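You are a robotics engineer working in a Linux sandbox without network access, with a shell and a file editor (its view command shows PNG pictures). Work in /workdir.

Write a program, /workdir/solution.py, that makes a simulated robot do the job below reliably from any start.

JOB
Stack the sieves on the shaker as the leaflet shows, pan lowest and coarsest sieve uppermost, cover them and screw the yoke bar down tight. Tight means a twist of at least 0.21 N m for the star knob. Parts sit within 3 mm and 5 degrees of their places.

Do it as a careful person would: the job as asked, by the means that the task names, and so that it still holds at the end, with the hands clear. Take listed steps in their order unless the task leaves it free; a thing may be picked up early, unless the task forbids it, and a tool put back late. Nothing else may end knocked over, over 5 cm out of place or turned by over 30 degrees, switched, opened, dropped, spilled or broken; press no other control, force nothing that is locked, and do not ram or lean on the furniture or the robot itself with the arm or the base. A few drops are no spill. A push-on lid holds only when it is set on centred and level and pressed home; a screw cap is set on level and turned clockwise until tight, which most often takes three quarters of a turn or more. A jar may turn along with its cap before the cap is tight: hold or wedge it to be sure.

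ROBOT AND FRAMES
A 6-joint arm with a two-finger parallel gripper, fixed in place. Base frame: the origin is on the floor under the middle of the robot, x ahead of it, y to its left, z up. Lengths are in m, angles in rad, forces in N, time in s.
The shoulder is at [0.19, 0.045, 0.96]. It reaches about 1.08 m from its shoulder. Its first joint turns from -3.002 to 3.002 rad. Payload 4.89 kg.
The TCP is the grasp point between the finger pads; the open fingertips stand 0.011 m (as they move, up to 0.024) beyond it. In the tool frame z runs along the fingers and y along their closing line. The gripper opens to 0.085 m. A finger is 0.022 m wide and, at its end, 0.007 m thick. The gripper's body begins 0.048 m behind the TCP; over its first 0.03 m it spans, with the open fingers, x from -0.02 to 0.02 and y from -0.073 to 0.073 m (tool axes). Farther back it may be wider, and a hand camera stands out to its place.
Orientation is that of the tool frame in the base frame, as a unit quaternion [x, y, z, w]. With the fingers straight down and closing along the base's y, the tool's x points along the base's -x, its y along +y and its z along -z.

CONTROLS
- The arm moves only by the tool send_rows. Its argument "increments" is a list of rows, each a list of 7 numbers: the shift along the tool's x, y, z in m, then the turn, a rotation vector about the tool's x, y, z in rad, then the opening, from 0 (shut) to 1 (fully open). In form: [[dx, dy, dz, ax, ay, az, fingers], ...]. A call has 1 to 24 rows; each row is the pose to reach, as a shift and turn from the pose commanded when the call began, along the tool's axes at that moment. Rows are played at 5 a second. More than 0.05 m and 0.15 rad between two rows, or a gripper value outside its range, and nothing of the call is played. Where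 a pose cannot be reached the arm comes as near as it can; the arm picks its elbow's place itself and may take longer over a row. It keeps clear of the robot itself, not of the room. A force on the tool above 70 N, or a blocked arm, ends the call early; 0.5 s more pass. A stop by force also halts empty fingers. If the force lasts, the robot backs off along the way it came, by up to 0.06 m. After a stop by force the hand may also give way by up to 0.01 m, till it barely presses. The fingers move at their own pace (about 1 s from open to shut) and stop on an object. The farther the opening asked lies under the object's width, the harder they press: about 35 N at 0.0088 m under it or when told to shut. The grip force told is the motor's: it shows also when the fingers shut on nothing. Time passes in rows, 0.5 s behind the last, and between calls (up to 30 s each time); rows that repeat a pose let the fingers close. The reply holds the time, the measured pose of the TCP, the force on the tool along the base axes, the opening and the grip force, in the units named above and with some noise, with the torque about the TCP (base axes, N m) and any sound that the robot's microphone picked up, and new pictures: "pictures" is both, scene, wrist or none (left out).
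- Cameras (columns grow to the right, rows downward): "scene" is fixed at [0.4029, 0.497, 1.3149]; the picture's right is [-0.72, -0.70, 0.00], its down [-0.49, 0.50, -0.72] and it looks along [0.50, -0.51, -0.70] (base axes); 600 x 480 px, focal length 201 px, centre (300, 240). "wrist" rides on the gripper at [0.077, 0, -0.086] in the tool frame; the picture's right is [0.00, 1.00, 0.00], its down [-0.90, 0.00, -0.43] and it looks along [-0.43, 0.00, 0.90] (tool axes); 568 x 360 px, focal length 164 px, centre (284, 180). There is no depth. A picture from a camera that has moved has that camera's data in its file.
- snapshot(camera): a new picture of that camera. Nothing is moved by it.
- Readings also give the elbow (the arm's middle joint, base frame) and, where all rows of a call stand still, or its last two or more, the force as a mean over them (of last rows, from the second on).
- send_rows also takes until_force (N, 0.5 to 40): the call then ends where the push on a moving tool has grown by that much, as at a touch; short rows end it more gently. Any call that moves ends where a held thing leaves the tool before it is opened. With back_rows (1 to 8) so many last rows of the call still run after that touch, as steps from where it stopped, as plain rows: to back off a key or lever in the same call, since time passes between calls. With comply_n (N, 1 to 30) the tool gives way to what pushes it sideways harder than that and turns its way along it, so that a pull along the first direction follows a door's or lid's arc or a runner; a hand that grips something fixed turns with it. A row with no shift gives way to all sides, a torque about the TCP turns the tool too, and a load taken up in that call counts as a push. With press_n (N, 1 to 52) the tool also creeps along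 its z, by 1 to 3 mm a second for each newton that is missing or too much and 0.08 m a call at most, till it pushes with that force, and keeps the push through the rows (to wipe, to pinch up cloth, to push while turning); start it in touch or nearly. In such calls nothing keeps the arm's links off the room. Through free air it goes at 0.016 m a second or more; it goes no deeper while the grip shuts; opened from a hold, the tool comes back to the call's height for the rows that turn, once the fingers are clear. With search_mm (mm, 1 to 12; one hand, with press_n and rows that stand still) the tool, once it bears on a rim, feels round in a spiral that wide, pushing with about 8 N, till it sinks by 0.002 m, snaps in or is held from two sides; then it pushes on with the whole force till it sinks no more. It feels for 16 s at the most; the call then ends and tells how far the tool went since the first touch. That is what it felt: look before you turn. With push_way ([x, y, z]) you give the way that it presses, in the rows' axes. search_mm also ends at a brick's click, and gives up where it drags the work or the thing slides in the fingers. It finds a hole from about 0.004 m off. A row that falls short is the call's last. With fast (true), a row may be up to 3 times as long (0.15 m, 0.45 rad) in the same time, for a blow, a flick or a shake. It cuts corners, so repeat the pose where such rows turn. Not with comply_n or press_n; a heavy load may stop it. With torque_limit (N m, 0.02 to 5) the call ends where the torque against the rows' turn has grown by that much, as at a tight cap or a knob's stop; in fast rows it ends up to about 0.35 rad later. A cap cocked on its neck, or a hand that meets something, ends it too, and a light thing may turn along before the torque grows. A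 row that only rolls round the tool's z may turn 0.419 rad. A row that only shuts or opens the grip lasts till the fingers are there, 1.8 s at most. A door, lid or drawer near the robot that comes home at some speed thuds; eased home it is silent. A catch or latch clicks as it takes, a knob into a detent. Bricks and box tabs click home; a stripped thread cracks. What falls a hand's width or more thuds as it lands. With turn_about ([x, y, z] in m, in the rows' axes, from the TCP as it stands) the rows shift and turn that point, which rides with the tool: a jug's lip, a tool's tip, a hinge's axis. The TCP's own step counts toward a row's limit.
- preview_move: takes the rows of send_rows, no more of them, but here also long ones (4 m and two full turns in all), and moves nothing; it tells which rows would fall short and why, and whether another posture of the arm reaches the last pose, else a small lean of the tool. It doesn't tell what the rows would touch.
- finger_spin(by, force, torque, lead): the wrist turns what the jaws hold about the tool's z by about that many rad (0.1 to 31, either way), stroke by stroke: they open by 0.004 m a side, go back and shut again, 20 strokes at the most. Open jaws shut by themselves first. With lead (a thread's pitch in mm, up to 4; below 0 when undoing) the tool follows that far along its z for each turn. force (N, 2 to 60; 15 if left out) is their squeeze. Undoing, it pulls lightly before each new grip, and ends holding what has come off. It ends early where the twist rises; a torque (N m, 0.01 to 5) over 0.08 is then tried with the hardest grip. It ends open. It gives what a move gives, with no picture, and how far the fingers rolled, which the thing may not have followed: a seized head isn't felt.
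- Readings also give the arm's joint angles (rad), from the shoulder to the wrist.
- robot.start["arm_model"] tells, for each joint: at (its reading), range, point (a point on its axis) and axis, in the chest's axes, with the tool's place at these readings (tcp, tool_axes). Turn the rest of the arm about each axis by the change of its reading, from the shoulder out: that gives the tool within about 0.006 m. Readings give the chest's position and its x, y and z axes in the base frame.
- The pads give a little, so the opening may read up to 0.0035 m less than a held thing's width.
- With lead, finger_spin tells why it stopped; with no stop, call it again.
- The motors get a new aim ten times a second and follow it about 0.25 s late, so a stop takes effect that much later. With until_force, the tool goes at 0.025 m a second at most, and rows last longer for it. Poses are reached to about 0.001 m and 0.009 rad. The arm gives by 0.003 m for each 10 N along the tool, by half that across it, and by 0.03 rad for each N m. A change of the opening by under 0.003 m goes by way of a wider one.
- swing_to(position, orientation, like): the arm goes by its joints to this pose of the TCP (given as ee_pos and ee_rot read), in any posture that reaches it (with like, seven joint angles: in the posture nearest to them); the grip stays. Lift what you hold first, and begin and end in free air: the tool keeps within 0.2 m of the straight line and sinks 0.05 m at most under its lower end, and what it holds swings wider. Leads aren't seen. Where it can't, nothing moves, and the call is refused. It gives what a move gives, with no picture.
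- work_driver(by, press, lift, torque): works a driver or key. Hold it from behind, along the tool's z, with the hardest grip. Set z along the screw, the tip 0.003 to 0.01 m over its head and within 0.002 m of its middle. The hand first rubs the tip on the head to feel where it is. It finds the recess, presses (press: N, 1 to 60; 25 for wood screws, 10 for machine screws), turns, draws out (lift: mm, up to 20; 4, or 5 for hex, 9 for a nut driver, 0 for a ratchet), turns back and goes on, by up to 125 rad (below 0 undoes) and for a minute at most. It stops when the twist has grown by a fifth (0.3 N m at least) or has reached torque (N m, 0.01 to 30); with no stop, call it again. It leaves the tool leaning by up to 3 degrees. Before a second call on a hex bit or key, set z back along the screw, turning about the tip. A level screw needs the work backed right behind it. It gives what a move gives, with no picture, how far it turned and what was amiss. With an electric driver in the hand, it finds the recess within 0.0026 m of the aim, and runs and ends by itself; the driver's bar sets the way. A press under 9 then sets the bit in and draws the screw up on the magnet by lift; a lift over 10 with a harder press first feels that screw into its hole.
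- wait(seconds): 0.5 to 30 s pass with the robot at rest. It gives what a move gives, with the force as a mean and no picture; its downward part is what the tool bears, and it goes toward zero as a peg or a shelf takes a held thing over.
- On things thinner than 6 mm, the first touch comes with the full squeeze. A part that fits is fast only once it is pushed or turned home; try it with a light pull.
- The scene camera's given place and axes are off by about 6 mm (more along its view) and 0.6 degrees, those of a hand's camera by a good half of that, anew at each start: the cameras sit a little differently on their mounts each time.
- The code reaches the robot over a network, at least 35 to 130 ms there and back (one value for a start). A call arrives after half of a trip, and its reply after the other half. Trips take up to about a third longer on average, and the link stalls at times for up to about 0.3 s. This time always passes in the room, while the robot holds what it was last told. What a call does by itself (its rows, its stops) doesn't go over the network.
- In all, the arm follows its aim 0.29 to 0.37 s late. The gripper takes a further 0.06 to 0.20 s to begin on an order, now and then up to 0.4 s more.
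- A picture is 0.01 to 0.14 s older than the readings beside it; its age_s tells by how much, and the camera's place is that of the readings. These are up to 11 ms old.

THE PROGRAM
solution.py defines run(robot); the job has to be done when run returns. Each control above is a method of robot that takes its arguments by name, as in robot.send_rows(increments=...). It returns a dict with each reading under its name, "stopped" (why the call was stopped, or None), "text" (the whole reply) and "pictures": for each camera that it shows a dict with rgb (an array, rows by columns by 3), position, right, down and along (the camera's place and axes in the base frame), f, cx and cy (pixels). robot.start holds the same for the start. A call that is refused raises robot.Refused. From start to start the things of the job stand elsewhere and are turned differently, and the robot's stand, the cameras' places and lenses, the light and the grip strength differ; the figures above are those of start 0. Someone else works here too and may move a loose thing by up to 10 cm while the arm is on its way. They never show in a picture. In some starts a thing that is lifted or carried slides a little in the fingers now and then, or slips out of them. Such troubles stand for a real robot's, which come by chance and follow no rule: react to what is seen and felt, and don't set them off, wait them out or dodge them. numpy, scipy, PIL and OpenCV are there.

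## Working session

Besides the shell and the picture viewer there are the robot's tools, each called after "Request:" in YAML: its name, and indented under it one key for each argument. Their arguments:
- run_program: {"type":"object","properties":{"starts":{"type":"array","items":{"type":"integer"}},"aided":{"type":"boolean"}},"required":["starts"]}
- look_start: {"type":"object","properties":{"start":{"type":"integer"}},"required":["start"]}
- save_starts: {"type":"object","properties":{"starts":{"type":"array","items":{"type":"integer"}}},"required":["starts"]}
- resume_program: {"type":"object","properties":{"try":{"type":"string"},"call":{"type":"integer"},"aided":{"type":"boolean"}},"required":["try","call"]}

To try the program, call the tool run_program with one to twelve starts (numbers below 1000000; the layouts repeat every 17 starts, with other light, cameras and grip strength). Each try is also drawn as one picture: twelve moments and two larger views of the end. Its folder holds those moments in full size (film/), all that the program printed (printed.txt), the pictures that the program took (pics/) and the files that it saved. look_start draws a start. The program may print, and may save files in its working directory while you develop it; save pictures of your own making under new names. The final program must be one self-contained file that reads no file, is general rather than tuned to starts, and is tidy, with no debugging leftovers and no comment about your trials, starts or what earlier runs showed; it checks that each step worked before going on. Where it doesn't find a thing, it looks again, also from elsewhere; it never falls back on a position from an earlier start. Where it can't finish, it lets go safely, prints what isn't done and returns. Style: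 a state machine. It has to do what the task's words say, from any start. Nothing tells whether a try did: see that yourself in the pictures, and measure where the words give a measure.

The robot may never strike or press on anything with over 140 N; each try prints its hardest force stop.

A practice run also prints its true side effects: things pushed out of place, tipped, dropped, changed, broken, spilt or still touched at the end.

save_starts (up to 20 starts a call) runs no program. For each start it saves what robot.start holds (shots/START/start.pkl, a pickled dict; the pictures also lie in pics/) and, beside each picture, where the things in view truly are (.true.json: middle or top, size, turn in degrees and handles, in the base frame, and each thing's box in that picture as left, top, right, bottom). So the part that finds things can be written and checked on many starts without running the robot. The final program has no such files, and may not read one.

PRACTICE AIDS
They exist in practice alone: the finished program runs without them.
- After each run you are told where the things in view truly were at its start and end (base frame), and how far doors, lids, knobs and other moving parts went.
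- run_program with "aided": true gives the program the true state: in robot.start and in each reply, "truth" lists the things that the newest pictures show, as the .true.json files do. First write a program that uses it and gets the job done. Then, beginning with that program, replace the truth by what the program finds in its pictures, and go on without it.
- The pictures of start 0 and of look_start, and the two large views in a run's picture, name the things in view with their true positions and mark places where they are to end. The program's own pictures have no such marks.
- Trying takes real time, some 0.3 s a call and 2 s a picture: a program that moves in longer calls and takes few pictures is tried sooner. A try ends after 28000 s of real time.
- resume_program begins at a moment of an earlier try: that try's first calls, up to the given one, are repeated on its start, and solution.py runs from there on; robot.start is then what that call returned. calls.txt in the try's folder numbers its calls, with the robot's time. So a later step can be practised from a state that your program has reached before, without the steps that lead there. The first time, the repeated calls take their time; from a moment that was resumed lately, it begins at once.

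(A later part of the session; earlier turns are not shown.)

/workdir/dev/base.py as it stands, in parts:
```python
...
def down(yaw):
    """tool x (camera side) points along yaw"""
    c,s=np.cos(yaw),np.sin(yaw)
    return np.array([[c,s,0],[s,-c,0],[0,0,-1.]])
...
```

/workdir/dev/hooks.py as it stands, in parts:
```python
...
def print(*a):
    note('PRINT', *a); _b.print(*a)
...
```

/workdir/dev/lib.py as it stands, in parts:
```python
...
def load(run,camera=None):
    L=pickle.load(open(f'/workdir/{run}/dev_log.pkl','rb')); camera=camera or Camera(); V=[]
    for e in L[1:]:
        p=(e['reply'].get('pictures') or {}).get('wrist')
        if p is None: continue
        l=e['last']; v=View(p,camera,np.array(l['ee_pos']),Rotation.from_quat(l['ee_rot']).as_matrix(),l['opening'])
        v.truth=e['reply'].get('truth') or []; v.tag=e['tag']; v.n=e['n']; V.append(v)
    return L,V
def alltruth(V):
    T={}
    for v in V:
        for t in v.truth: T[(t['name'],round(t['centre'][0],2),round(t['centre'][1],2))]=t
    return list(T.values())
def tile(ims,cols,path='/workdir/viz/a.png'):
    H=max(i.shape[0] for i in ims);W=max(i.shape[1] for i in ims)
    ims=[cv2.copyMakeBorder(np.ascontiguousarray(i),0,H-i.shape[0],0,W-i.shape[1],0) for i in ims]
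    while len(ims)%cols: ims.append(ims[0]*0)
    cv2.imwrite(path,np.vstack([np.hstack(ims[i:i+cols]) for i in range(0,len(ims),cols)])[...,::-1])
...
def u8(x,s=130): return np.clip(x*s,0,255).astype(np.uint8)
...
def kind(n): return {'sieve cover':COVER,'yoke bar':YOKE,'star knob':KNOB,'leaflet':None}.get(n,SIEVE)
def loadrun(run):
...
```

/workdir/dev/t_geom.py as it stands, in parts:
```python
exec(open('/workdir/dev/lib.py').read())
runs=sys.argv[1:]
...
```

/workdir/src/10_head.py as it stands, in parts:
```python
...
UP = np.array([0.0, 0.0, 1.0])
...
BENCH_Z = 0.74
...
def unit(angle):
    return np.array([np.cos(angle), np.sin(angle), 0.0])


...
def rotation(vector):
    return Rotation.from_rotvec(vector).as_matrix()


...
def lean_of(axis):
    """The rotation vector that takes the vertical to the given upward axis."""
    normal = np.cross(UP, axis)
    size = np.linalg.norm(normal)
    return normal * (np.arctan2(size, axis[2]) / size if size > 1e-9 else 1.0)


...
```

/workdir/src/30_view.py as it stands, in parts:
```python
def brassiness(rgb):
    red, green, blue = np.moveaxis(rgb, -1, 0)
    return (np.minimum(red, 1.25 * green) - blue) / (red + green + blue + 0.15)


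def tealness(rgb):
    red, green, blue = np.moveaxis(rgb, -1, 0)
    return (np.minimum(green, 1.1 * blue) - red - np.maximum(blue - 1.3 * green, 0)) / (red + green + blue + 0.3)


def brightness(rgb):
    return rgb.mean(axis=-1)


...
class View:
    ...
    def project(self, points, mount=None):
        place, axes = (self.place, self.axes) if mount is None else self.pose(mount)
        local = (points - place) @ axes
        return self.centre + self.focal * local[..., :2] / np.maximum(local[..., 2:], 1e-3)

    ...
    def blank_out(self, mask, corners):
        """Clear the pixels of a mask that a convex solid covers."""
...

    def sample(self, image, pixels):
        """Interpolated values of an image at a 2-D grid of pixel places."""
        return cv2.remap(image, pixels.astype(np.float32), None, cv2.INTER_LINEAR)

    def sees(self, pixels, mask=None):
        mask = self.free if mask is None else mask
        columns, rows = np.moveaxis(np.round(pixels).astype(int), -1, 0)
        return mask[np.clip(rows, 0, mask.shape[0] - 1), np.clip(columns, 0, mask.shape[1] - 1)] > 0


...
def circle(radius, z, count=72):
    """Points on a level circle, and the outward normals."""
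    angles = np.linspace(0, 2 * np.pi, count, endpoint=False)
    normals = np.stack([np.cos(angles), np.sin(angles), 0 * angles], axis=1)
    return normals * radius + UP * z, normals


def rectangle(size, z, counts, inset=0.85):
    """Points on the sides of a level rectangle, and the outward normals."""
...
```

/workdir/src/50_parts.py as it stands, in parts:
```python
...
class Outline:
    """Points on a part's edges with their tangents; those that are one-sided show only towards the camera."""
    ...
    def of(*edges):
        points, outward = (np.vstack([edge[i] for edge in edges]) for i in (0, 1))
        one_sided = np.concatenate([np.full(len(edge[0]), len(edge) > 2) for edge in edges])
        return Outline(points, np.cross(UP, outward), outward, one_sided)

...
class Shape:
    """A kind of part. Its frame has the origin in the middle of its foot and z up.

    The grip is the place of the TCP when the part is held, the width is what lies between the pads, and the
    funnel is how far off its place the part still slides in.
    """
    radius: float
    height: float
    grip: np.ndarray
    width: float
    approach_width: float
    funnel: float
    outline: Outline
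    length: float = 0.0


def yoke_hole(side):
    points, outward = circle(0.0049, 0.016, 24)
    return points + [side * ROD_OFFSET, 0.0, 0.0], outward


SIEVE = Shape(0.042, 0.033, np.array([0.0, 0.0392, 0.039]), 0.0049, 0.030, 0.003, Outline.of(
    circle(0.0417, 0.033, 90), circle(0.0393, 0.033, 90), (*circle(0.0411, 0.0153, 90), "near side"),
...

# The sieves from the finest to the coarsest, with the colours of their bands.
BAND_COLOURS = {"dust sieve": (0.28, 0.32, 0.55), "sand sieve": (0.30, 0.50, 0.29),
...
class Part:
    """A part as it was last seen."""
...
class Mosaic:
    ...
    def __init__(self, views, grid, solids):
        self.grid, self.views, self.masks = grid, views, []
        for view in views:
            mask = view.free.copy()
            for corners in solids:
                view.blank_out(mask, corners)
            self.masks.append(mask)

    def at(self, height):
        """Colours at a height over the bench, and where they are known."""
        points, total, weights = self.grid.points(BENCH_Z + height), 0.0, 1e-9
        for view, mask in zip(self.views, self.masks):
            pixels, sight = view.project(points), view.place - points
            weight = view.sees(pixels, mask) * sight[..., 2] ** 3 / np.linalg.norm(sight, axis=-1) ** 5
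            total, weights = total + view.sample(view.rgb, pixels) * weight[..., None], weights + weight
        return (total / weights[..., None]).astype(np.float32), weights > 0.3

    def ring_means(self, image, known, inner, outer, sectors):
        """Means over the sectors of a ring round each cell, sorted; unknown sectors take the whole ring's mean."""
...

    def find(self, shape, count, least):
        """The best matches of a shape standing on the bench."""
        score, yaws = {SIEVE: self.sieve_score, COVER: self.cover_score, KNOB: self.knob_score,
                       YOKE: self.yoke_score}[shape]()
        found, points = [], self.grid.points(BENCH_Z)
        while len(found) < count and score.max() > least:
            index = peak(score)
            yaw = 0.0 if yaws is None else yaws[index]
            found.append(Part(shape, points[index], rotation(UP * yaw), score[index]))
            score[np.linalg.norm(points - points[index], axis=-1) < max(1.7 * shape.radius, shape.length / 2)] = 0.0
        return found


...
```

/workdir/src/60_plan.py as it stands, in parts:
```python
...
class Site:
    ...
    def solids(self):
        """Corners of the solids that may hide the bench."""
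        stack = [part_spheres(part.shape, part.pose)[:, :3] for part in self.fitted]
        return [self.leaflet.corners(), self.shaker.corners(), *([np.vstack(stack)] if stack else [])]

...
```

```bash
cd /workdir && cat runs/019_start0/dev_log.txt | cut -c1-250 | tr -d ',' | sed "s/'name': 'star knob' //; s/'size': .0.032 0.032 0.018. //"
```

```text
   0 t= 505.3 yaw 0 [-1.0 -1.0 -1.0 -1.0] cam z 0.500
   0 t= 505.3 yaw 30 [-1.0 0.04 0.04 -1.0] cam z 0.500
   0 t= 505.3 yaw 60 [-0.024 0.04 0.04 0.023] cam z 0.500
   0 t= 505.3 yaw 90 [-0.024 0.04 0.04 0.023] cam z 0.500
   0 t= 505.3 yaw 120 [-0.024 0.04 0.04 0.023] cam z 0.500
   0 t= 505.3 yaw 150 [-0.024 0.04 0.035 -0.038] cam z 0.500
   0 t= 505.3 yaw 180 [-0.024 0.04 0.04 -0.025] cam z 0.500
   0 t= 505.3 yaw 210 [-1.0 0.04 0.04 0.016] cam z 0.500
   0 t= 505.3 yaw 240 [-0.024 0.04 0.04 0.023] cam z 0.500
   0 t= 505.3 yaw 270 [-0.024 0.04 0.04 0.023] cam z 0.500
   0 t= 505.3 yaw 300 [-0.024 0.033 0.04 0.023] cam z 0.500
   0 t= 505.3 yaw 330 [-1.0 0.02 0.04 0.023] cam z 0.500
   2 t= 508.5 hover {'centre': [0.421 0.171 0.749] 'yaw': 17.0 'tilt': 180 'foot_top_z': [0.74 0.758]} [0.421 0.232 0.0 2.41 2.707 2.093 1.454]
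   5 t= 515.5 held 0.031 {'centre': [0.422 0.171 0.749] 'yaw': 16.0 'tilt': 180 'foot_top_z': [0.74 0.758]}
   8 t= 520.9 turned 0.031 {'centre': [0.423 0.167 0.775] 'yaw': 30.0 'tilt': 90 'foot_top_z': [0.756 0.795]} [-0.346 0.531 0.0 2.124 1.726 0.977 0.396]
   9 t= 524.0     send_rows {'until_force': 3.0} stopped: stopped in row 12: touch sound: None [0.4311 0.1530 0.7613] 0.031 [0.3 0.8 -0.1] [0.01 0.01 0.03] 
   9 t= 524.0 touch [-0.0003 -0.0001 0.0009]
  11 t= 525.7 eased {'centre': [0.421 0.167 0.756] 'yaw': 31.0 'tilt': 90 'foot_top_z': [0.737 0.774]}
  15 t= 531.7 left {'centre': [0.417 0.165 0.756] 'yaw': 31.0 'tilt': 90 'foot_top_z': [0.738 0.774]}
  23 t= 547.2 hover {'centre': [0.417 0.165 0.756] 'yaw': 31.0 'tilt': 90 'foot_top_z': [0.738 0.774]} [0.421 0.204 0.0 2.419 2.683 2.091 1.454]
  26 t= 554.4 held 0.031 {'centre': [0.417 0.165 0.756] 'yaw': 30.0 'tilt': 90 'foot_top_z': [0.738 0.774]}
  29 t= 559.7 turned 0.031 {'centre': [0.417 0.165 0.773] 'yaw': 23.0 'tilt': 1 'foot_top_z': [0.763 0.782]} [-0.354 0.513 0.0 2.145 1.731 0.984 0.391]
  30 t= 563.1     send_rows {'until_force': 3.0} stopped: stopped in row 14: touch sound: None [0.4243 0.1519 0.7612] 0.031 [0.2 0.6 1.9] [0.01 0.08 0.0] 
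  30 t= 563.1 touch [-0.0006 0.0005 -0.0009]
  32 t= 564.7 eased {'centre': [0.418 0.165 0.749] 'yaw': 22.0 'tilt': 0 'foot_top_z': [0.74 0.758]}
  36 t= 570.3 left {'centre': [0.418 0.165 0.749] 'yaw': 22.0 'tilt': 0 'foot_top_z': [0.74 0.758]}
```

```bash
cd /workdir && cat > /tmp/a.py <<'EOF'
exec(open('/workdir/dev/lib.py').read())
L,V0,sh,lf=loadrun('runs/018_start0'); cam=V0[0].camera
L,V=load('runs/019_start0',cam); ims=[]
for v in V:
    t=min([t for t in v.truth if t['name']=='star knob'],key=lambda t:np.linalg.norm(np.array(t['centre'][:2])-[.42,.17]))
    c=v.project(np.array(t['centre'])).round().astype(int); x0,y0=np.clip(c-35,0,[498,290])
    a=cv2.resize(v.raw[y0:y0+70,x0:x0+70],None,fx=4,fy=4,interpolation=cv2.INTER_CUBIC); cv2.putText(a,f"{v.n} {t['tilt']}",(4,14),0,.5,(255,0,0),1); ims.append(a)
tile(ims[:10],5)
EOF
python3 /tmp/a.py | cut -c1-330
```

```text
(no output)
```

View /workdir/viz/a.png

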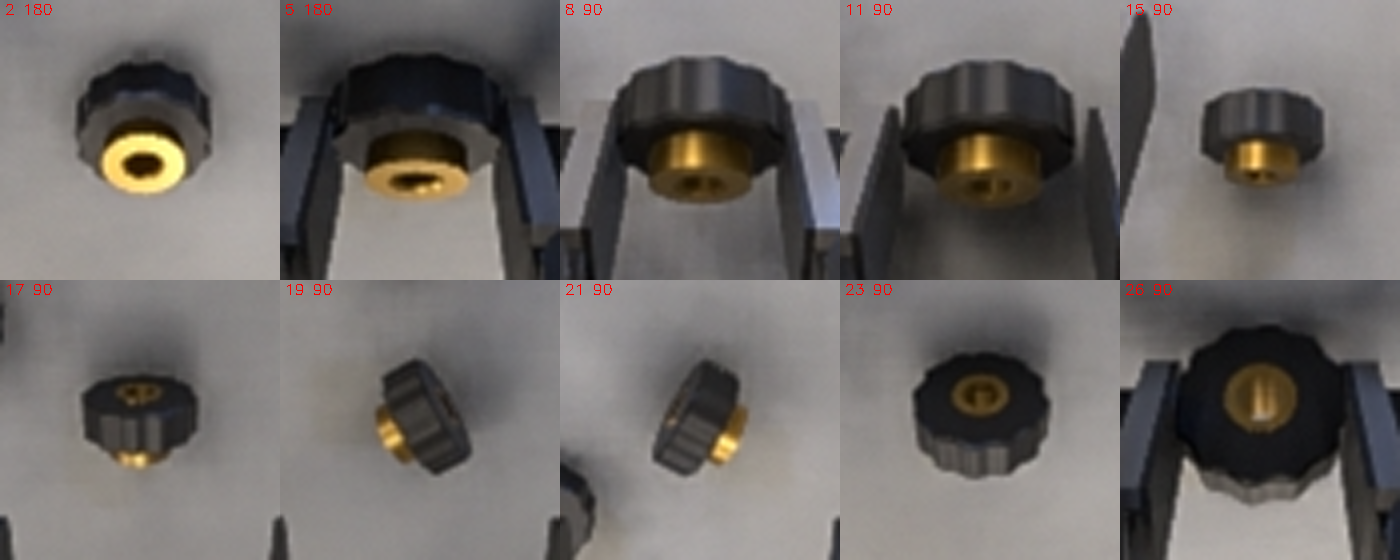

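```bash
cd /workdir && cat > src/55_fallen.py <<'EOF'


def along_axis(axis):
    """Axes of a round part whose own axis points the given way."""
    return rotation(lean_of(axis + [1e-6, 0.0, 0.0]))


def directions(count):
    """Unit vectors spread evenly over the sphere, from straight up to straight down."""
    heights = np.linspace(1.0, -1.0, count)
    return np.array([np.sqrt(1 - z * z) * unit(2.39996 * i) + UP * z for i, z in enumerate(heights)])


def lattice(reach, steps):
    offsets = np.linspace(-reach, reach, 2 * steps + 1)
    return np.stack(np.meshgrid(offsets, offsets, offsets), axis=-1).reshape(-1, 3)


def lowest_point(shape, pose):
    place, axes = pose
    return place[2] + min(z * axes[2, 2] - radius * np.hypot(*axes[:2, 2])
                          for low, high, radius, _ in shape.drums for z in (low, high))


def paint(view, shape, pose):
    """A patch that tells where a round part looks brass, where dark, and what lies just outside it.

    Returns the patch and the pixel of its corner.
    """
    place, axes = pose
    level = (view.place - place) @ axes[:, 2]

    def ring(radius, z):
        return view.project(place + circle(radius, z, 20)[0] @ axes.T)

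    layers = [(np.vstack([ring(radius, low), ring(radius, high)]), colour) for low, high, radius, colour
              in sorted(shape.drums, key=lambda drum: -abs((drum[0] + drum[1]) / 2 - level))]
    pixels = np.vstack([layer[0] for layer in layers])
    corner = np.floor(pixels.min(axis=0)) - 4
    width, height = np.minimum(np.ceil(pixels.max(axis=0)) + 5 - corner, 250).astype(int)
    patch = np.zeros((height, width, 3), np.uint8)

    def fill(image, points, colour):
        cv2.fillConvexPoly(image, cv2.convexHull(np.round(16 * (points - corner)).astype(np.int32)), colour, 8, 4)
        return image

    for points, colour in layers:
        fill(patch, points, (*colour, 1))
    if shape is SIEVE and not 0.0 < level < shape.height:
        mouth = ring(0.039, shape.height) if level > 0 else ring(0.035, 0.0)
        floor = fill(np.zeros((height, width), np.uint8), ring(0.035, MESH_Z), 1)
        patch[fill(np.zeros_like(floor), mouth, 1) & floor > 0, 0] = 0
    patch[..., 2] = cv2.dilate(patch[..., 2], np.ones((7, 7), np.uint8)) - patch[..., 2]
    return patch.astype(np.float32), corner


def signs(rgb):
    """How brass and how dark the pixels are, each from -1 to 1."""
    brass = np.clip(brassiness(rgb) / 0.06 - 1.6, -1.0, 1.0)
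    dark = np.clip((0.68 - brightness(rgb)) / 0.14, -1.0, 1.0)
    return brass, np.minimum.reduce([dark, -brass, np.clip(2.0 - tealness(rgb) / 0.025, -1.0, 1.0)])


class Finder:
    """Finds a round part that lies in any attitude, by comparing painted patches with views from several sides."""

    MARGIN = 250

    def __init__(self, views, solids):
        self.views, self.images = views, []
        for view in views:
            brass, dark = signs(view.rgb)
            image = np.dstack([brass, dark, -np.maximum(np.maximum(brass, dark), 0.0)])
            image *= view.free_of(solids)[..., None]
            self.images.append(np.pad(image.astype(np.float32), [(self.MARGIN,) * 2] * 2 + [(0, 0)]))

    def agreement(self, shape, middle, axis, offsets):
        """For a part moved by each offset, the area that bears it out; and the area that it covers."""
        pose = middle - axis * shape.height / 2, along_axis(axis)
        borne, covered = np.zeros(len(offsets)), 1e-12
        for view, image in zip(self.views, self.images):
            if not view.sees(view.project(middle)):
                continue
            patch, corner = paint(view, shape, pose)
            corners = view.project(middle + offsets) - view.project(middle) + corner + self.MARGIN
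            corners = np.clip(corners, 0, np.array(image.shape[1::-1]) - patch.shape[1::-1] - 2)
            left, top = corners.min(axis=0).astype(int)
            right, bottom = corners.max(axis=0).astype(int) + patch.shape[1::-1] + 2
            sums = cv2.matchTemplate(image[top:bottom, left:right], patch, cv2.TM_CCORR)
            pixel_area = np.sum((view.place - middle) ** 2) / view.focal ** 2
            borne += pixel_area * view.sample(sums, (corners - [left, top])[None])[0]
            covered += pixel_area * patch[..., :2].sum()
        return borne, covered

    def best(self, shape, middle, axes, offsets):
        results = []
        for axis in axes:
            borne, covered = self.agreement(shape, middle, axis, offsets)
            floor = BENCH_Z - 0.003 - lowest_point(shape, (middle - axis * shape.height / 2, along_axis(axis)))
            borne[offsets[:, 2] < min(floor, offsets[:, 2].max())] = -1.0
            results.append((borne.max(), borne.max() / covered, middle + offsets[np.argmax(borne)], axis))
        return sorted(results, key=lambda result: -result[0])

    def locate(self, shape, middle):
        """The part near a place; its score is the share of its picture that the views bear out."""
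        starts = self.best(shape, middle, directions(120), lattice(0.9 * shape.radius, 8))
        results = []
        for sense in (1, -1):
            result = next(start for start in starts if sense * start[3] @ starts[0][3] > 0)
            for turn in (0.24, 0.16, 0.1, 0.06, 0.04):
                _, _, middle, axis = result
                tilts = rotation(np.array([turn * unit(a) for a in np.radians(np.arange(0, 360, 45))]))
                axes = [axis, *(tilts[:, :, 2] @ along_axis(axis).T)]
                result = self.best(shape, middle, axes, lattice(turn * shape.radius + 0.001, 4))[0]
            results.append(result)
        _, score, middle, axis = max(results, key=lambda result: result[0])
        return Part(shape, middle - axis * shape.height / 2, along_axis(axis), score)


def come_to_rest(part):
    """Take a part that is found close to one of its resting poses on the bench to be in that pose."""
    shape, axis = part.shape, part.axes[:, 2]
    middle = part.place + axis * shape.height / 2
    for rest in (UP, -UP, unit(np.arctan2(axis[1], axis[0]))):
        pose = middle - rest * shape.height / 2, along_axis(rest)
        gap = lowest_point(shape, pose) - BENCH_Z
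        if rest @ axis > np.cos(0.005 / shape.radius) and abs(gap) < 0.005:
            part.place, part.axes = pose[0] - UP * gap, pose[1]
    return part
EOF
python3 - <<'EOF'
p='/workdir/src/30_view.py'; s=open(p).read()
s=s.replace('''    def sample(self, image, pixels):''','''    def free_of(self, solids):
        """1 where the picture is covered neither by the gripper nor by any of the convex solids."""
        mask = self.free.copy()
        for corners in solids:
            self.blank_out(mask, corners)
        return mask

    def sample(self, image, pixels):''')
open(p,'w').write(s)
p='/workdir/src/50_parts.py'; s=open(p).read()
i=s.index('        self.grid, self.views, self.masks = grid'); j=s.index('    def at(self, height)')
s=s[:i]+'        self.grid, self.views, self.masks = grid, views, [view.free_of(solids) for view in views]\n\n'+s[j:]
s=s.replace('''    outline: Outline
    length''','''    outline: Outline
    drums: tuple = ()
    length''').replace('''funnel is how far off its place the part still slides in.
''','''funnel is how far off its place the part still slides in. A round part is made of drums: each has a lower
    and an upper height, a radius and a colour.
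''')
i=s.index('SIEVE = Shape'); j=s.index('# The sieves from the finest')
s=s[:i]+'''BRASS, DARK, PAINTED = (1, 0), (0, 1), (0, 0)
MESH_Z, KNOB_HEAD_Z = 0.010, 0.013

SIEVE = Shape(
    0.042, 0.033, np.array([0.0, 0.0392, 0.037]), 0.0049, 0.030, 0.003,
    Outline.of(circle(0.0417, 0.033, 90), circle(0.0393, 0.033, 90), (*circle(0.0411, 0.0153, 90), "near side"),
               (*circle(0.0399, 0.0117, 60), "near side")),
    ((0.0, 0.015, 0.039, BRASS), (0.015, 0.031, 0.0411, PAINTED), (0.031, 0.033, 0.0417, BRASS)))
COVER = Shape(
    0.042, 0.031, np.array([0.0, 0.0, 0.035]), 0.0315, 0.055, 0.003,
    Outline.of(circle(0.0417, 0.0108, 120), (*circle(0.0153, 0.010, 48), "near side")),
    ((0.0, 0.008, 0.038, BRASS), (0.008, 0.0108, 0.0417, BRASS), (0.0108, 0.031, 0.0155, DARK)))
YOKE = Shape(
    0.012, 0.016, np.array([0.0, 0.0, 0.0255]), 0.024, 0.048, 0.0018,
    Outline.of(rectangle((0.156, 0.024), 0.016, (30, 10)), yoke_hole(1), yoke_hole(-1)), length=0.156)
KNOB = Shape(
    0.016, 0.018, np.array([0.0, 0.0, 0.0248]), 0.0315, 0.052, 0.0018,
    Outline.of(circle(0.00654, 0.018, 36), circle(0.0041, 0.018, 24)),
    ((0.0, 0.008, 0.0098, BRASS), (0.008, 0.018, 0.0155, DARK), (0.018, 0.0181, 0.0065, BRASS)))

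'''+s[j:]
s=s.replace('''    def find(self, shape, count, least):''','''    def heaps(self, shape, height):
        """How much the cells look like the middle of a brass or dark thing of the shape's size."""
        rgb, known = self.at(height)
        marked = np.maximum(*signs(rgb)) / 2 + 0.5
        inside = self.ring_means(marked, known, 0.0, 0.85 * shape.radius, 1)[0]
        round_it = self.ring_means(marked, known, 1.2 * shape.radius + 0.005, 1.2 * shape.radius + 0.013, 8)
        return inside - round_it[:6].mean(axis=0)

    def find(self, shape, count, least):''')
open(p,'w').write(s)
EOF
cat > /tmp/a.py <<'EOF'
exec(open('/workdir/dev/lib.py').read())
L,V0,sh,lf=loadrun('runs/018_start0'); cam=V0[0].camera
L,V=load('runs/019_start0',cam); V={v.n:v for v in V}
def show(vs,part):
    ims=[]
    for v in vs:
        p,c=paint(v,part.shape,part.pose); x,y=c.astype(int); h,w=p.shape[:2]
        b,d=signs(v.rgb); e=np.dstack([b,d,0*b])[y:y+h,x:x+w]/2+.5
        ims+= [cv2.resize(a,(200,200),interpolation=cv2.INTER_NEAREST) for a in (v.raw[y:y+h,x:x+w],u8(e,255),u8(p,255))]
    return ims
ims=[]
for ns,mid in (((17,19,21),[.425,.160,.752]),((2,),[.421,.171,.749])):
    t=time.time(); vs=[V[n] for n in ns]; p=Finder(vs,[]).locate(KNOB,np.array(mid)); print(p.place+p.axes[:,2]*.009,p.axes[:,2],p.score,time.time()-t); ims+=show(vs,p)[:6]
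    p=come_to_rest(p); print(p.place+p.axes[:,2]*.009,p.axes[:,2])
S=[v for v in V0 if v.tag=='survey']
for t in alltruth(S):
    k=kind(t['name'])
    if k in (None,YOKE): continue
    c=np.array(t['centre']); vs=sorted([v for v in S if v.sees(v.project(c))],key=lambda v:np.linalg.norm(v.place-c))[:3]
    t0=time.time(); p=Finder(vs,[]).locate(k,c+[.008,-.005,.004]); print(t['name'],((p.place+p.axes[:,2]*k.height/2-c)*1e3).round(1),p.axes[:,2].round(2),round(p.score,2),round(time.time()-t0,1))
    if len(ims)<30: ims+=show(vs[:1],p)
tile(ims,6)
EOF
python3 /tmp/a.py
```

```text
[0.4173 0.1654 0.7525] [-0.5727  0.8072  0.1428] 0.6041535979685124 1.6728153228759766
[0.4173 0.1654 0.7555] [-0.5787  0.8156 -0.    ]
[0.4198 0.1734 0.7511] [-0.0688  0.1687 -0.9833] 0.7547059777491696 0.5897343158721924
[0.4198 0.1734 0.7491] [ 0.  0. -1.]
catch pan [-2.3 -0.3 15.1] [ 0.44 -0.12  0.89] 0.5 2.0
dust sieve [ 1.3 -0.3 -3.5] [0. 0. 1.] 0.52 1.9
sand sieve [-0.6 -0.3 -3.5] [0. 0. 1.] 0.72 2.5
grit sieve [-0.1 -1.8 -1.8] [0.04 0.01 1.  ] 0.64 1.9
gravel sieve [-1.4  1.7 -0.7] [0. 0. 1.] 0.75 2.6
sieve cover [2.  2.3 1.6] [0.04 0.1  0.99] 0.65 2.5Traceback (most recent call last):
  File "/tmp/a.py", line 21, in <module>
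    if len(ims)<30: ims+=show(vs[:1],p)
                         ~~~~^^^^^^^^^^
  File "/tmp/a.py", line 9, in show
    ims+= [cv2.resize(a,(200,200),interpolation=cv2.INTER_NEAREST) for a in (v.raw[y:y+h,x:x+w],u8(e,255),u8(p,255))]
           ~~~~~~~~~~^^^^^^^^^^^^^^^^^^^^^^^^^^^^^^^^^^^^^^^^^^^^^
cv2.error: OpenCV(4.12.0) /io/opencv/modules/imgproc/src/resize.cpp:4208: error: (-215:Assertion failed) !ssize.empty() in function 'resize'
```

View /workdir/viz/a.png

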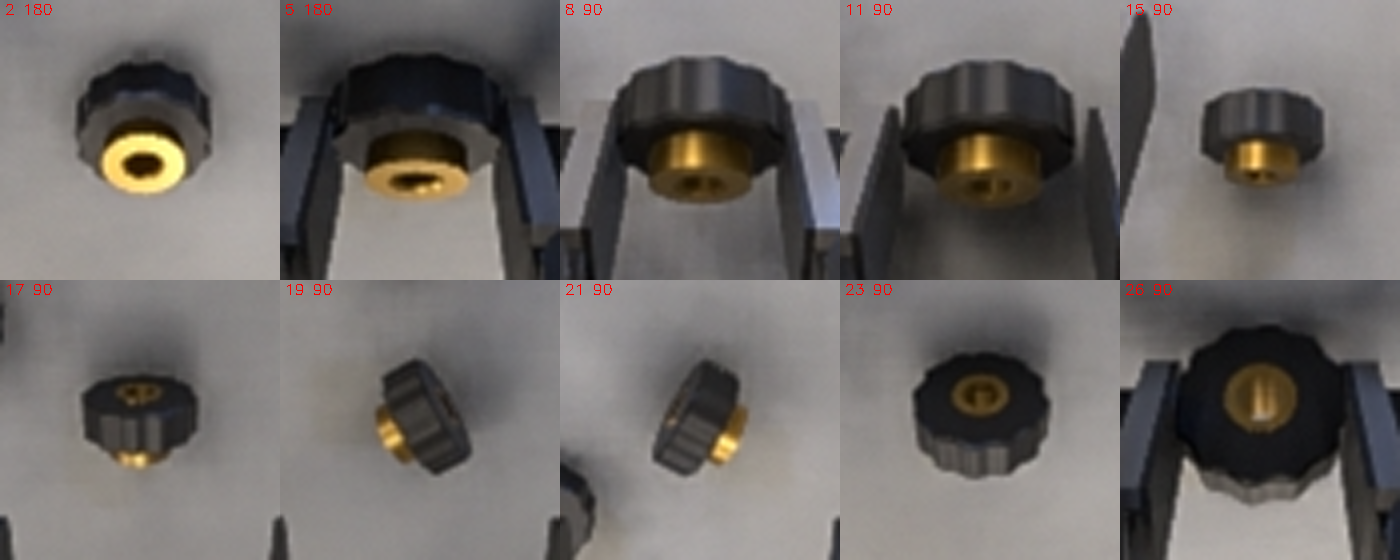

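```bash
cd /workdir && ls src dev && wc -l src/* && cat dev/build.sh && cat src/10_head.py src/20_arm.py
```

```text
dev:
ba.py
base.py
build.sh
cal.pkl
geo.py
hooks.py
lib.py
m1.py
montage.py
planar.py
survey0.py
survey1.py
t_cal.py
t_find.py
t_geom.py
t_plan.py
tile.py
truemount.pkl
x_base.py
x_flip.py
x_map.py
x_search.py
x_small.py

src:
10_head.py
20_arm.py
30_view.py
40_site.py
50_parts.py
55_fallen.py
60_plan.py
70_job.py
   83 src/10_head.py
  171 src/20_arm.py
  187 src/30_view.py
  193 src/40_site.py
  313 src/50_parts.py
  129 src/55_fallen.py
  154 src/60_plan.py
  400 src/70_job.py
 1630 total
#!/bin/bash
# build.sh [final | extra dev files]
cd /workdir
if [ "$1" = final ]; then cat src/*.py > solution.py; else cat src/*.py dev/hooks.py "$@" > solution.py; fi
python3 -c "import ast;ast.parse(open('solution.py').read())" && python3 -c "exec(open('solution.py').read())" && wc -l solution.py
"""Stack the sieves on the shaker, cover them and screw the yoke bar down."""
import itertools
from dataclasses import dataclass, field
from enum import Enum, auto

import cv2
import numpy as np
from scipy.ndimage import gaussian_filter1d
from scipy.optimize import least_squares, linear_sum_assignment
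from scipy.spatial.transform import Rotation

UP = np.array([0.0, 0.0, 1.0])

# The workplace, in metres.
BENCH_Z = 0.74
HOUSING = (0.200, 0.150)
HOUSING_Z = BENCH_Z + 0.045
PLATE = (0.160, 0.100)
PLATE_Z = BENCH_Z + 0.054
RING_RADIUS = 0.0396
RING_Z = PLATE_Z + 0.003
ROD_OFFSET = 0.062
ROD_TOP = BENCH_Z + 0.238
LEAFLET_WIDTH, LEAFLET_DEPTH, LEAFLET_HEIGHT = 0.42, 0.195, 0.265
LEAFLET_LEAN = np.radians(30)
TRAVEL_Z = BENCH_Z + 0.31

# The hand.
FULL_OPENING = 0.085
HOVER = 0.055
CARRY_HEIGHT = 0.05
MOST_PIVOT, MOST_SLIDE = np.radians(8), 0.008

# The star knobs: the thread's pitch in mm, and the twist in N m that they are given (tight is 0.21).
THREAD_PITCH = 1.25
TWIST = 0.32


def unit(angle):
    return np.array([np.cos(angle), np.sin(angle), 0.0])


def wrap(angle):
    return (angle + np.pi) % (2 * np.pi) - np.pi


def rotation(vector):
    return Rotation.from_rotvec(vector).as_matrix()


def rotation_vector(matrix):
    return Rotation.from_matrix(matrix).as_rotvec()


def at_height(point, z):
    return np.array([point[0], point[1], z])


def beyond(*gaps):
    """Signed distance from a solid, given the distances beyond its mutually square faces."""
    return np.linalg.norm(np.maximum(gaps, 0), axis=0) + np.minimum(np.max(gaps, axis=0), 0)


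def hand_down(yaw, lean=(0.0, 0.0, 0.0)):
    """Tool axes with the fingers down, the camera side towards yaw, leant by a rotation vector."""
    c, s = np.cos(yaw), np.sin(yaw)
    return rotation(lean) @ np.array([[c, s, 0.0], [s, -c, 0.0], [0.0, 0.0, -1.0]])


def lean_of(axis):
    """The rotation vector that takes the vertical to the given upward axis."""
    normal = np.cross(UP, axis)
    size = np.linalg.norm(normal)
    return normal * (np.arctan2(size, axis[2]) / size if size > 1e-9 else 1.0)


def yaw_and_lean(axes):
    """The inverse of hand_down."""
    lean = lean_of(-axes[:, 2])
    side = rotation(-lean) @ axes[:, 0]
    return np.arctan2(side[1], side[0]), lean


class Kinematics:
    """Where the links lie for a tool pose, with the elbow up and the wrist pointing outwards."""

    def __init__(self, start):
        model = start["arm_model"]
        chest = np.array(start["chest axes"])
        points = np.array(model["point"]) @ chest + start["chest position"]
        axes = np.array(model["axis"]) @ chest
        tcp = np.array(model["tcp"]) @ chest + start["chest position"]
        side = axes[1]

        def span(a, b):
            return np.linalg.norm(np.cross(b - a, side))

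        wrist = points[5] + axes[5] * ((tcp - points[5]) @ axes[5])
        self.base = at_height(points[0], points[1][2])
        self.upper_arm = span(points[1], points[3])
        self.forearm = span(points[3], points[4])
        self.wrist_link = span(points[4], wrist)
        self.wrist_offset = (wrist - self.base) @ side
        self.forearm_offset = (points[4] - self.base) @ side
        self.tool_length = np.linalg.norm(tcp - wrist)
        self.roll_limit = model["range"][6][1]

    def heading(self, wrist):
        offset = wrist - self.base
        radius = np.maximum(np.hypot(offset[..., 0], offset[..., 1]), self.wrist_offset + 1e-6)
        return np.arctan2(offset[..., 1], offset[..., 0]) - np.arcsin(self.wrist_offset / radius)

    def middle_yaw(self, place, axes):
        """The yaw at which the last joint is in the middle of its range."""
        return self.heading(place - self.tool_length * axes[:, 2]) + np.pi

    def solve(self, places, axes):
        """Link points from the wrist to the elbow, reach to spare and roll of the last joint."""
        along = axes[:, :, 2]
        wrist = places - self.tool_length * along
        heading = self.heading(wrist)
        ahead = np.stack([np.cos(heading), np.sin(heading), 0 * heading], axis=1)
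        side = np.cross(UP, ahead)
        outward = np.cross(along, side)
        outward /= np.linalg.norm(outward, axis=1, keepdims=True)
        knuckle = wrist - self.wrist_link * outward
        end = knuckle - (self.wrist_offset - self.forearm_offset) * side
        radial, rise = np.sum((end - self.base) * ahead, axis=1), end[:, 2] - self.base[2]
        reach = np.hypot(radial, rise)
        cosine = (self.upper_arm ** 2 + reach ** 2 - self.forearm ** 2) / (2 * self.upper_arm * reach)
        pitch = np.arctan2(rise, radial) + np.arccos(np.clip(cosine, -1, 1))
        elbow = self.base + self.forearm_offset * side + self.upper_arm * (
            ahead * np.cos(pitch)[:, None] + UP * np.sin(pitch)[:, None])
        roll = np.arctan2(np.sum(outward * axes[:, :, 1], axis=1), -np.sum(outward * axes[:, :, 0], axis=1))
        spare = np.minimum(self.upper_arm + self.forearm - reach, radial - 0.08)
        return (wrist, knuckle, end, elbow), spare, roll

    def reachable(self, places, axes, reach_margin=0.008, roll_margin=0.12):
        _, spare, roll = self.solve(places, axes)
        return (spare > reach_margin) & (np.abs(roll) < self.roll_limit - roll_margin)

    def within_reach(self, place, axes):
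        """The place, drawn towards the robot as far as is needed to reach it."""
        inward = at_height(self.base - place, 0.0)
        for share in np.arange(0.0, 0.6, 0.01):
            if self.solve((place + share * inward)[None], axes[None])[1][0] > 0.02:
                break
        return place + share * inward

    def between(self, start, goal, step=0.04, turn=0.13):
        """Poses along the straight way from start to goal; the wrist keeps inside its range."""
        ends = []
        for place, axes in (start, goal):
            yaw, lean = yaw_and_lean(axes)
            middle = self.middle_yaw(place, axes)
            ends.append((middle + wrap(yaw - middle), lean))
        (yaw0, lean0), (yaw1, lean1) = ends
        shift = goal[0] - start[0]
        rows = max(np.linalg.norm(shift) / step, np.hypot(yaw1 - yaw0, np.linalg.norm(lean1 - lean0)) / turn)
        speeds = np.ones(max(1, int(np.ceil(rows))))
        if rows > 1.5:
            speeds = np.r_[0.4, speeds, 0.5, 0.2]
        share = np.cumsum(speeds) / speeds.sum()
        leans = rotation(lean0 + np.outer(share, lean1 - lean0))
        yaws = rotation(np.outer(yaw0 + share * (yaw1 - yaw0), UP))
        return start[0] + np.outer(share, shift), leans @ yaws @ hand_down(0.0)


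class Arm:
    """Sends rows, and keeps track of the measured pose and of the commanded one (the aim)."""

    MAX_ROWS = 22

    def __init__(self, robot):
        self.robot = robot
        self.kinematics = Kinematics(robot.start)
        self.fingers = min(1.0, robot.start["opening"] / FULL_OPENING)
        self.absorb(robot.start)
        self.aim_at_measured()

    def absorb(self, reading):
        self.reading = reading
        self.place = np.array(reading["ee_pos"])
        self.axes = Rotation.from_quat(reading["ee_rot"]).as_matrix()
        self.opening = reading["opening"]
        self.stopped = reading["stopped"]

    def aim_at_measured(self):
        self.aim, self.aim_axes, self.arrivals = self.place.copy(), self.axes.copy(), 1

    def refine_aim(self):
        """The arm stops a little beside its aim, each time otherwise: the aim is the mean of where it stops."""
        self.arrivals = min(self.arrivals + 1, 5)
        self.aim = self.aim + (self.place - self.aim) / self.arrivals
        self.aim_axes = rotation(rotation_vector(self.axes @ self.aim_axes.T) / self.arrivals) @ self.aim_axes

    @property
    def pose(self):
        return self.aim, self.aim_axes

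    def follow(self, places, axes, rest=1, **options):
        """Play the poses; False if the arm was stopped or fell short."""
        for first in range(0, len(places), self.MAX_ROWS):
            chunk = slice(first, first + self.MAX_ROWS)
            shifts = (places[chunk] - self.aim) @ self.aim_axes
            turns = rotation_vector(self.aim_axes.T @ axes[chunk])
            rows = [[*map(float, shift), *map(float, turn), self.fingers] for shift, turn in zip(shifts, turns)]
            if first + self.MAX_ROWS >= len(places):
                rows += [rows[-1]] * rest
            self.absorb(self.robot.send_rows(increments=rows, **options))
            self.aim, self.aim_axes = places[chunk][-1].copy(), axes[chunk][-1].copy()
            astray = (np.linalg.norm(self.place - self.aim) > 0.02 or "out of reach" in self.reading["text"]
                      or np.linalg.norm(rotation_vector(self.axes @ self.aim_axes.T)) > 0.08)
            if self.stopped or astray:
                self.aim_at_measured()
                return False
        self.refine_aim()
        return True

    def move(self, place, axes=None, step=0.04, rest=1):
        goal = (np.asarray(place, float), self.aim_axes if axes is None else axes)
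        return self.follow(*self.kinematics.between(self.pose, goal, step), rest=rest)

    def shift(self, offset, **options):
        return self.move(self.aim + offset, **options)

    def feel(self, offset, force=4.0, step=0.002):
        """Shift at an even, slow pace until the push on the tool has grown by force; True at a touch."""
        rows = int(np.ceil(np.linalg.norm(offset) / step))
        places = self.aim + np.outer(np.arange(1, rows + 1) / rows, offset)
        return not self.follow(places, np.tile(self.aim_axes, (rows, 1, 1)), until_force=force)

    def press(self, force, rows=12):
        """Push along the fingers for a while, giving way to the sides; returns how far the tool sank."""
        height = self.place[2]
        self.absorb(self.robot.send_rows(increments=[[0.0] * 6 + [self.fingers]] * rows, press_n=force, comply_n=1.0))
        self.aim_at_measured()
        return height - self.place[2]

    def set_opening(self, width):
        self.fingers = float(np.clip(width / FULL_OPENING, 0.0, 1.0))
        return self.shift(np.zeros(3), rest=2)

    def rest(self, seconds=0.5):
        self.absorb(self.robot.wait(seconds=seconds))

    def spin(self, **options):
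        self.absorb(self.robot.finger_spin(**options))
        self.fingers = min(1.0, self.opening / FULL_OPENING)
        self.aim_at_measured()

    def picture(self):
        return self.robot.snapshot(camera="wrist")["pictures"]["wrist"]
```

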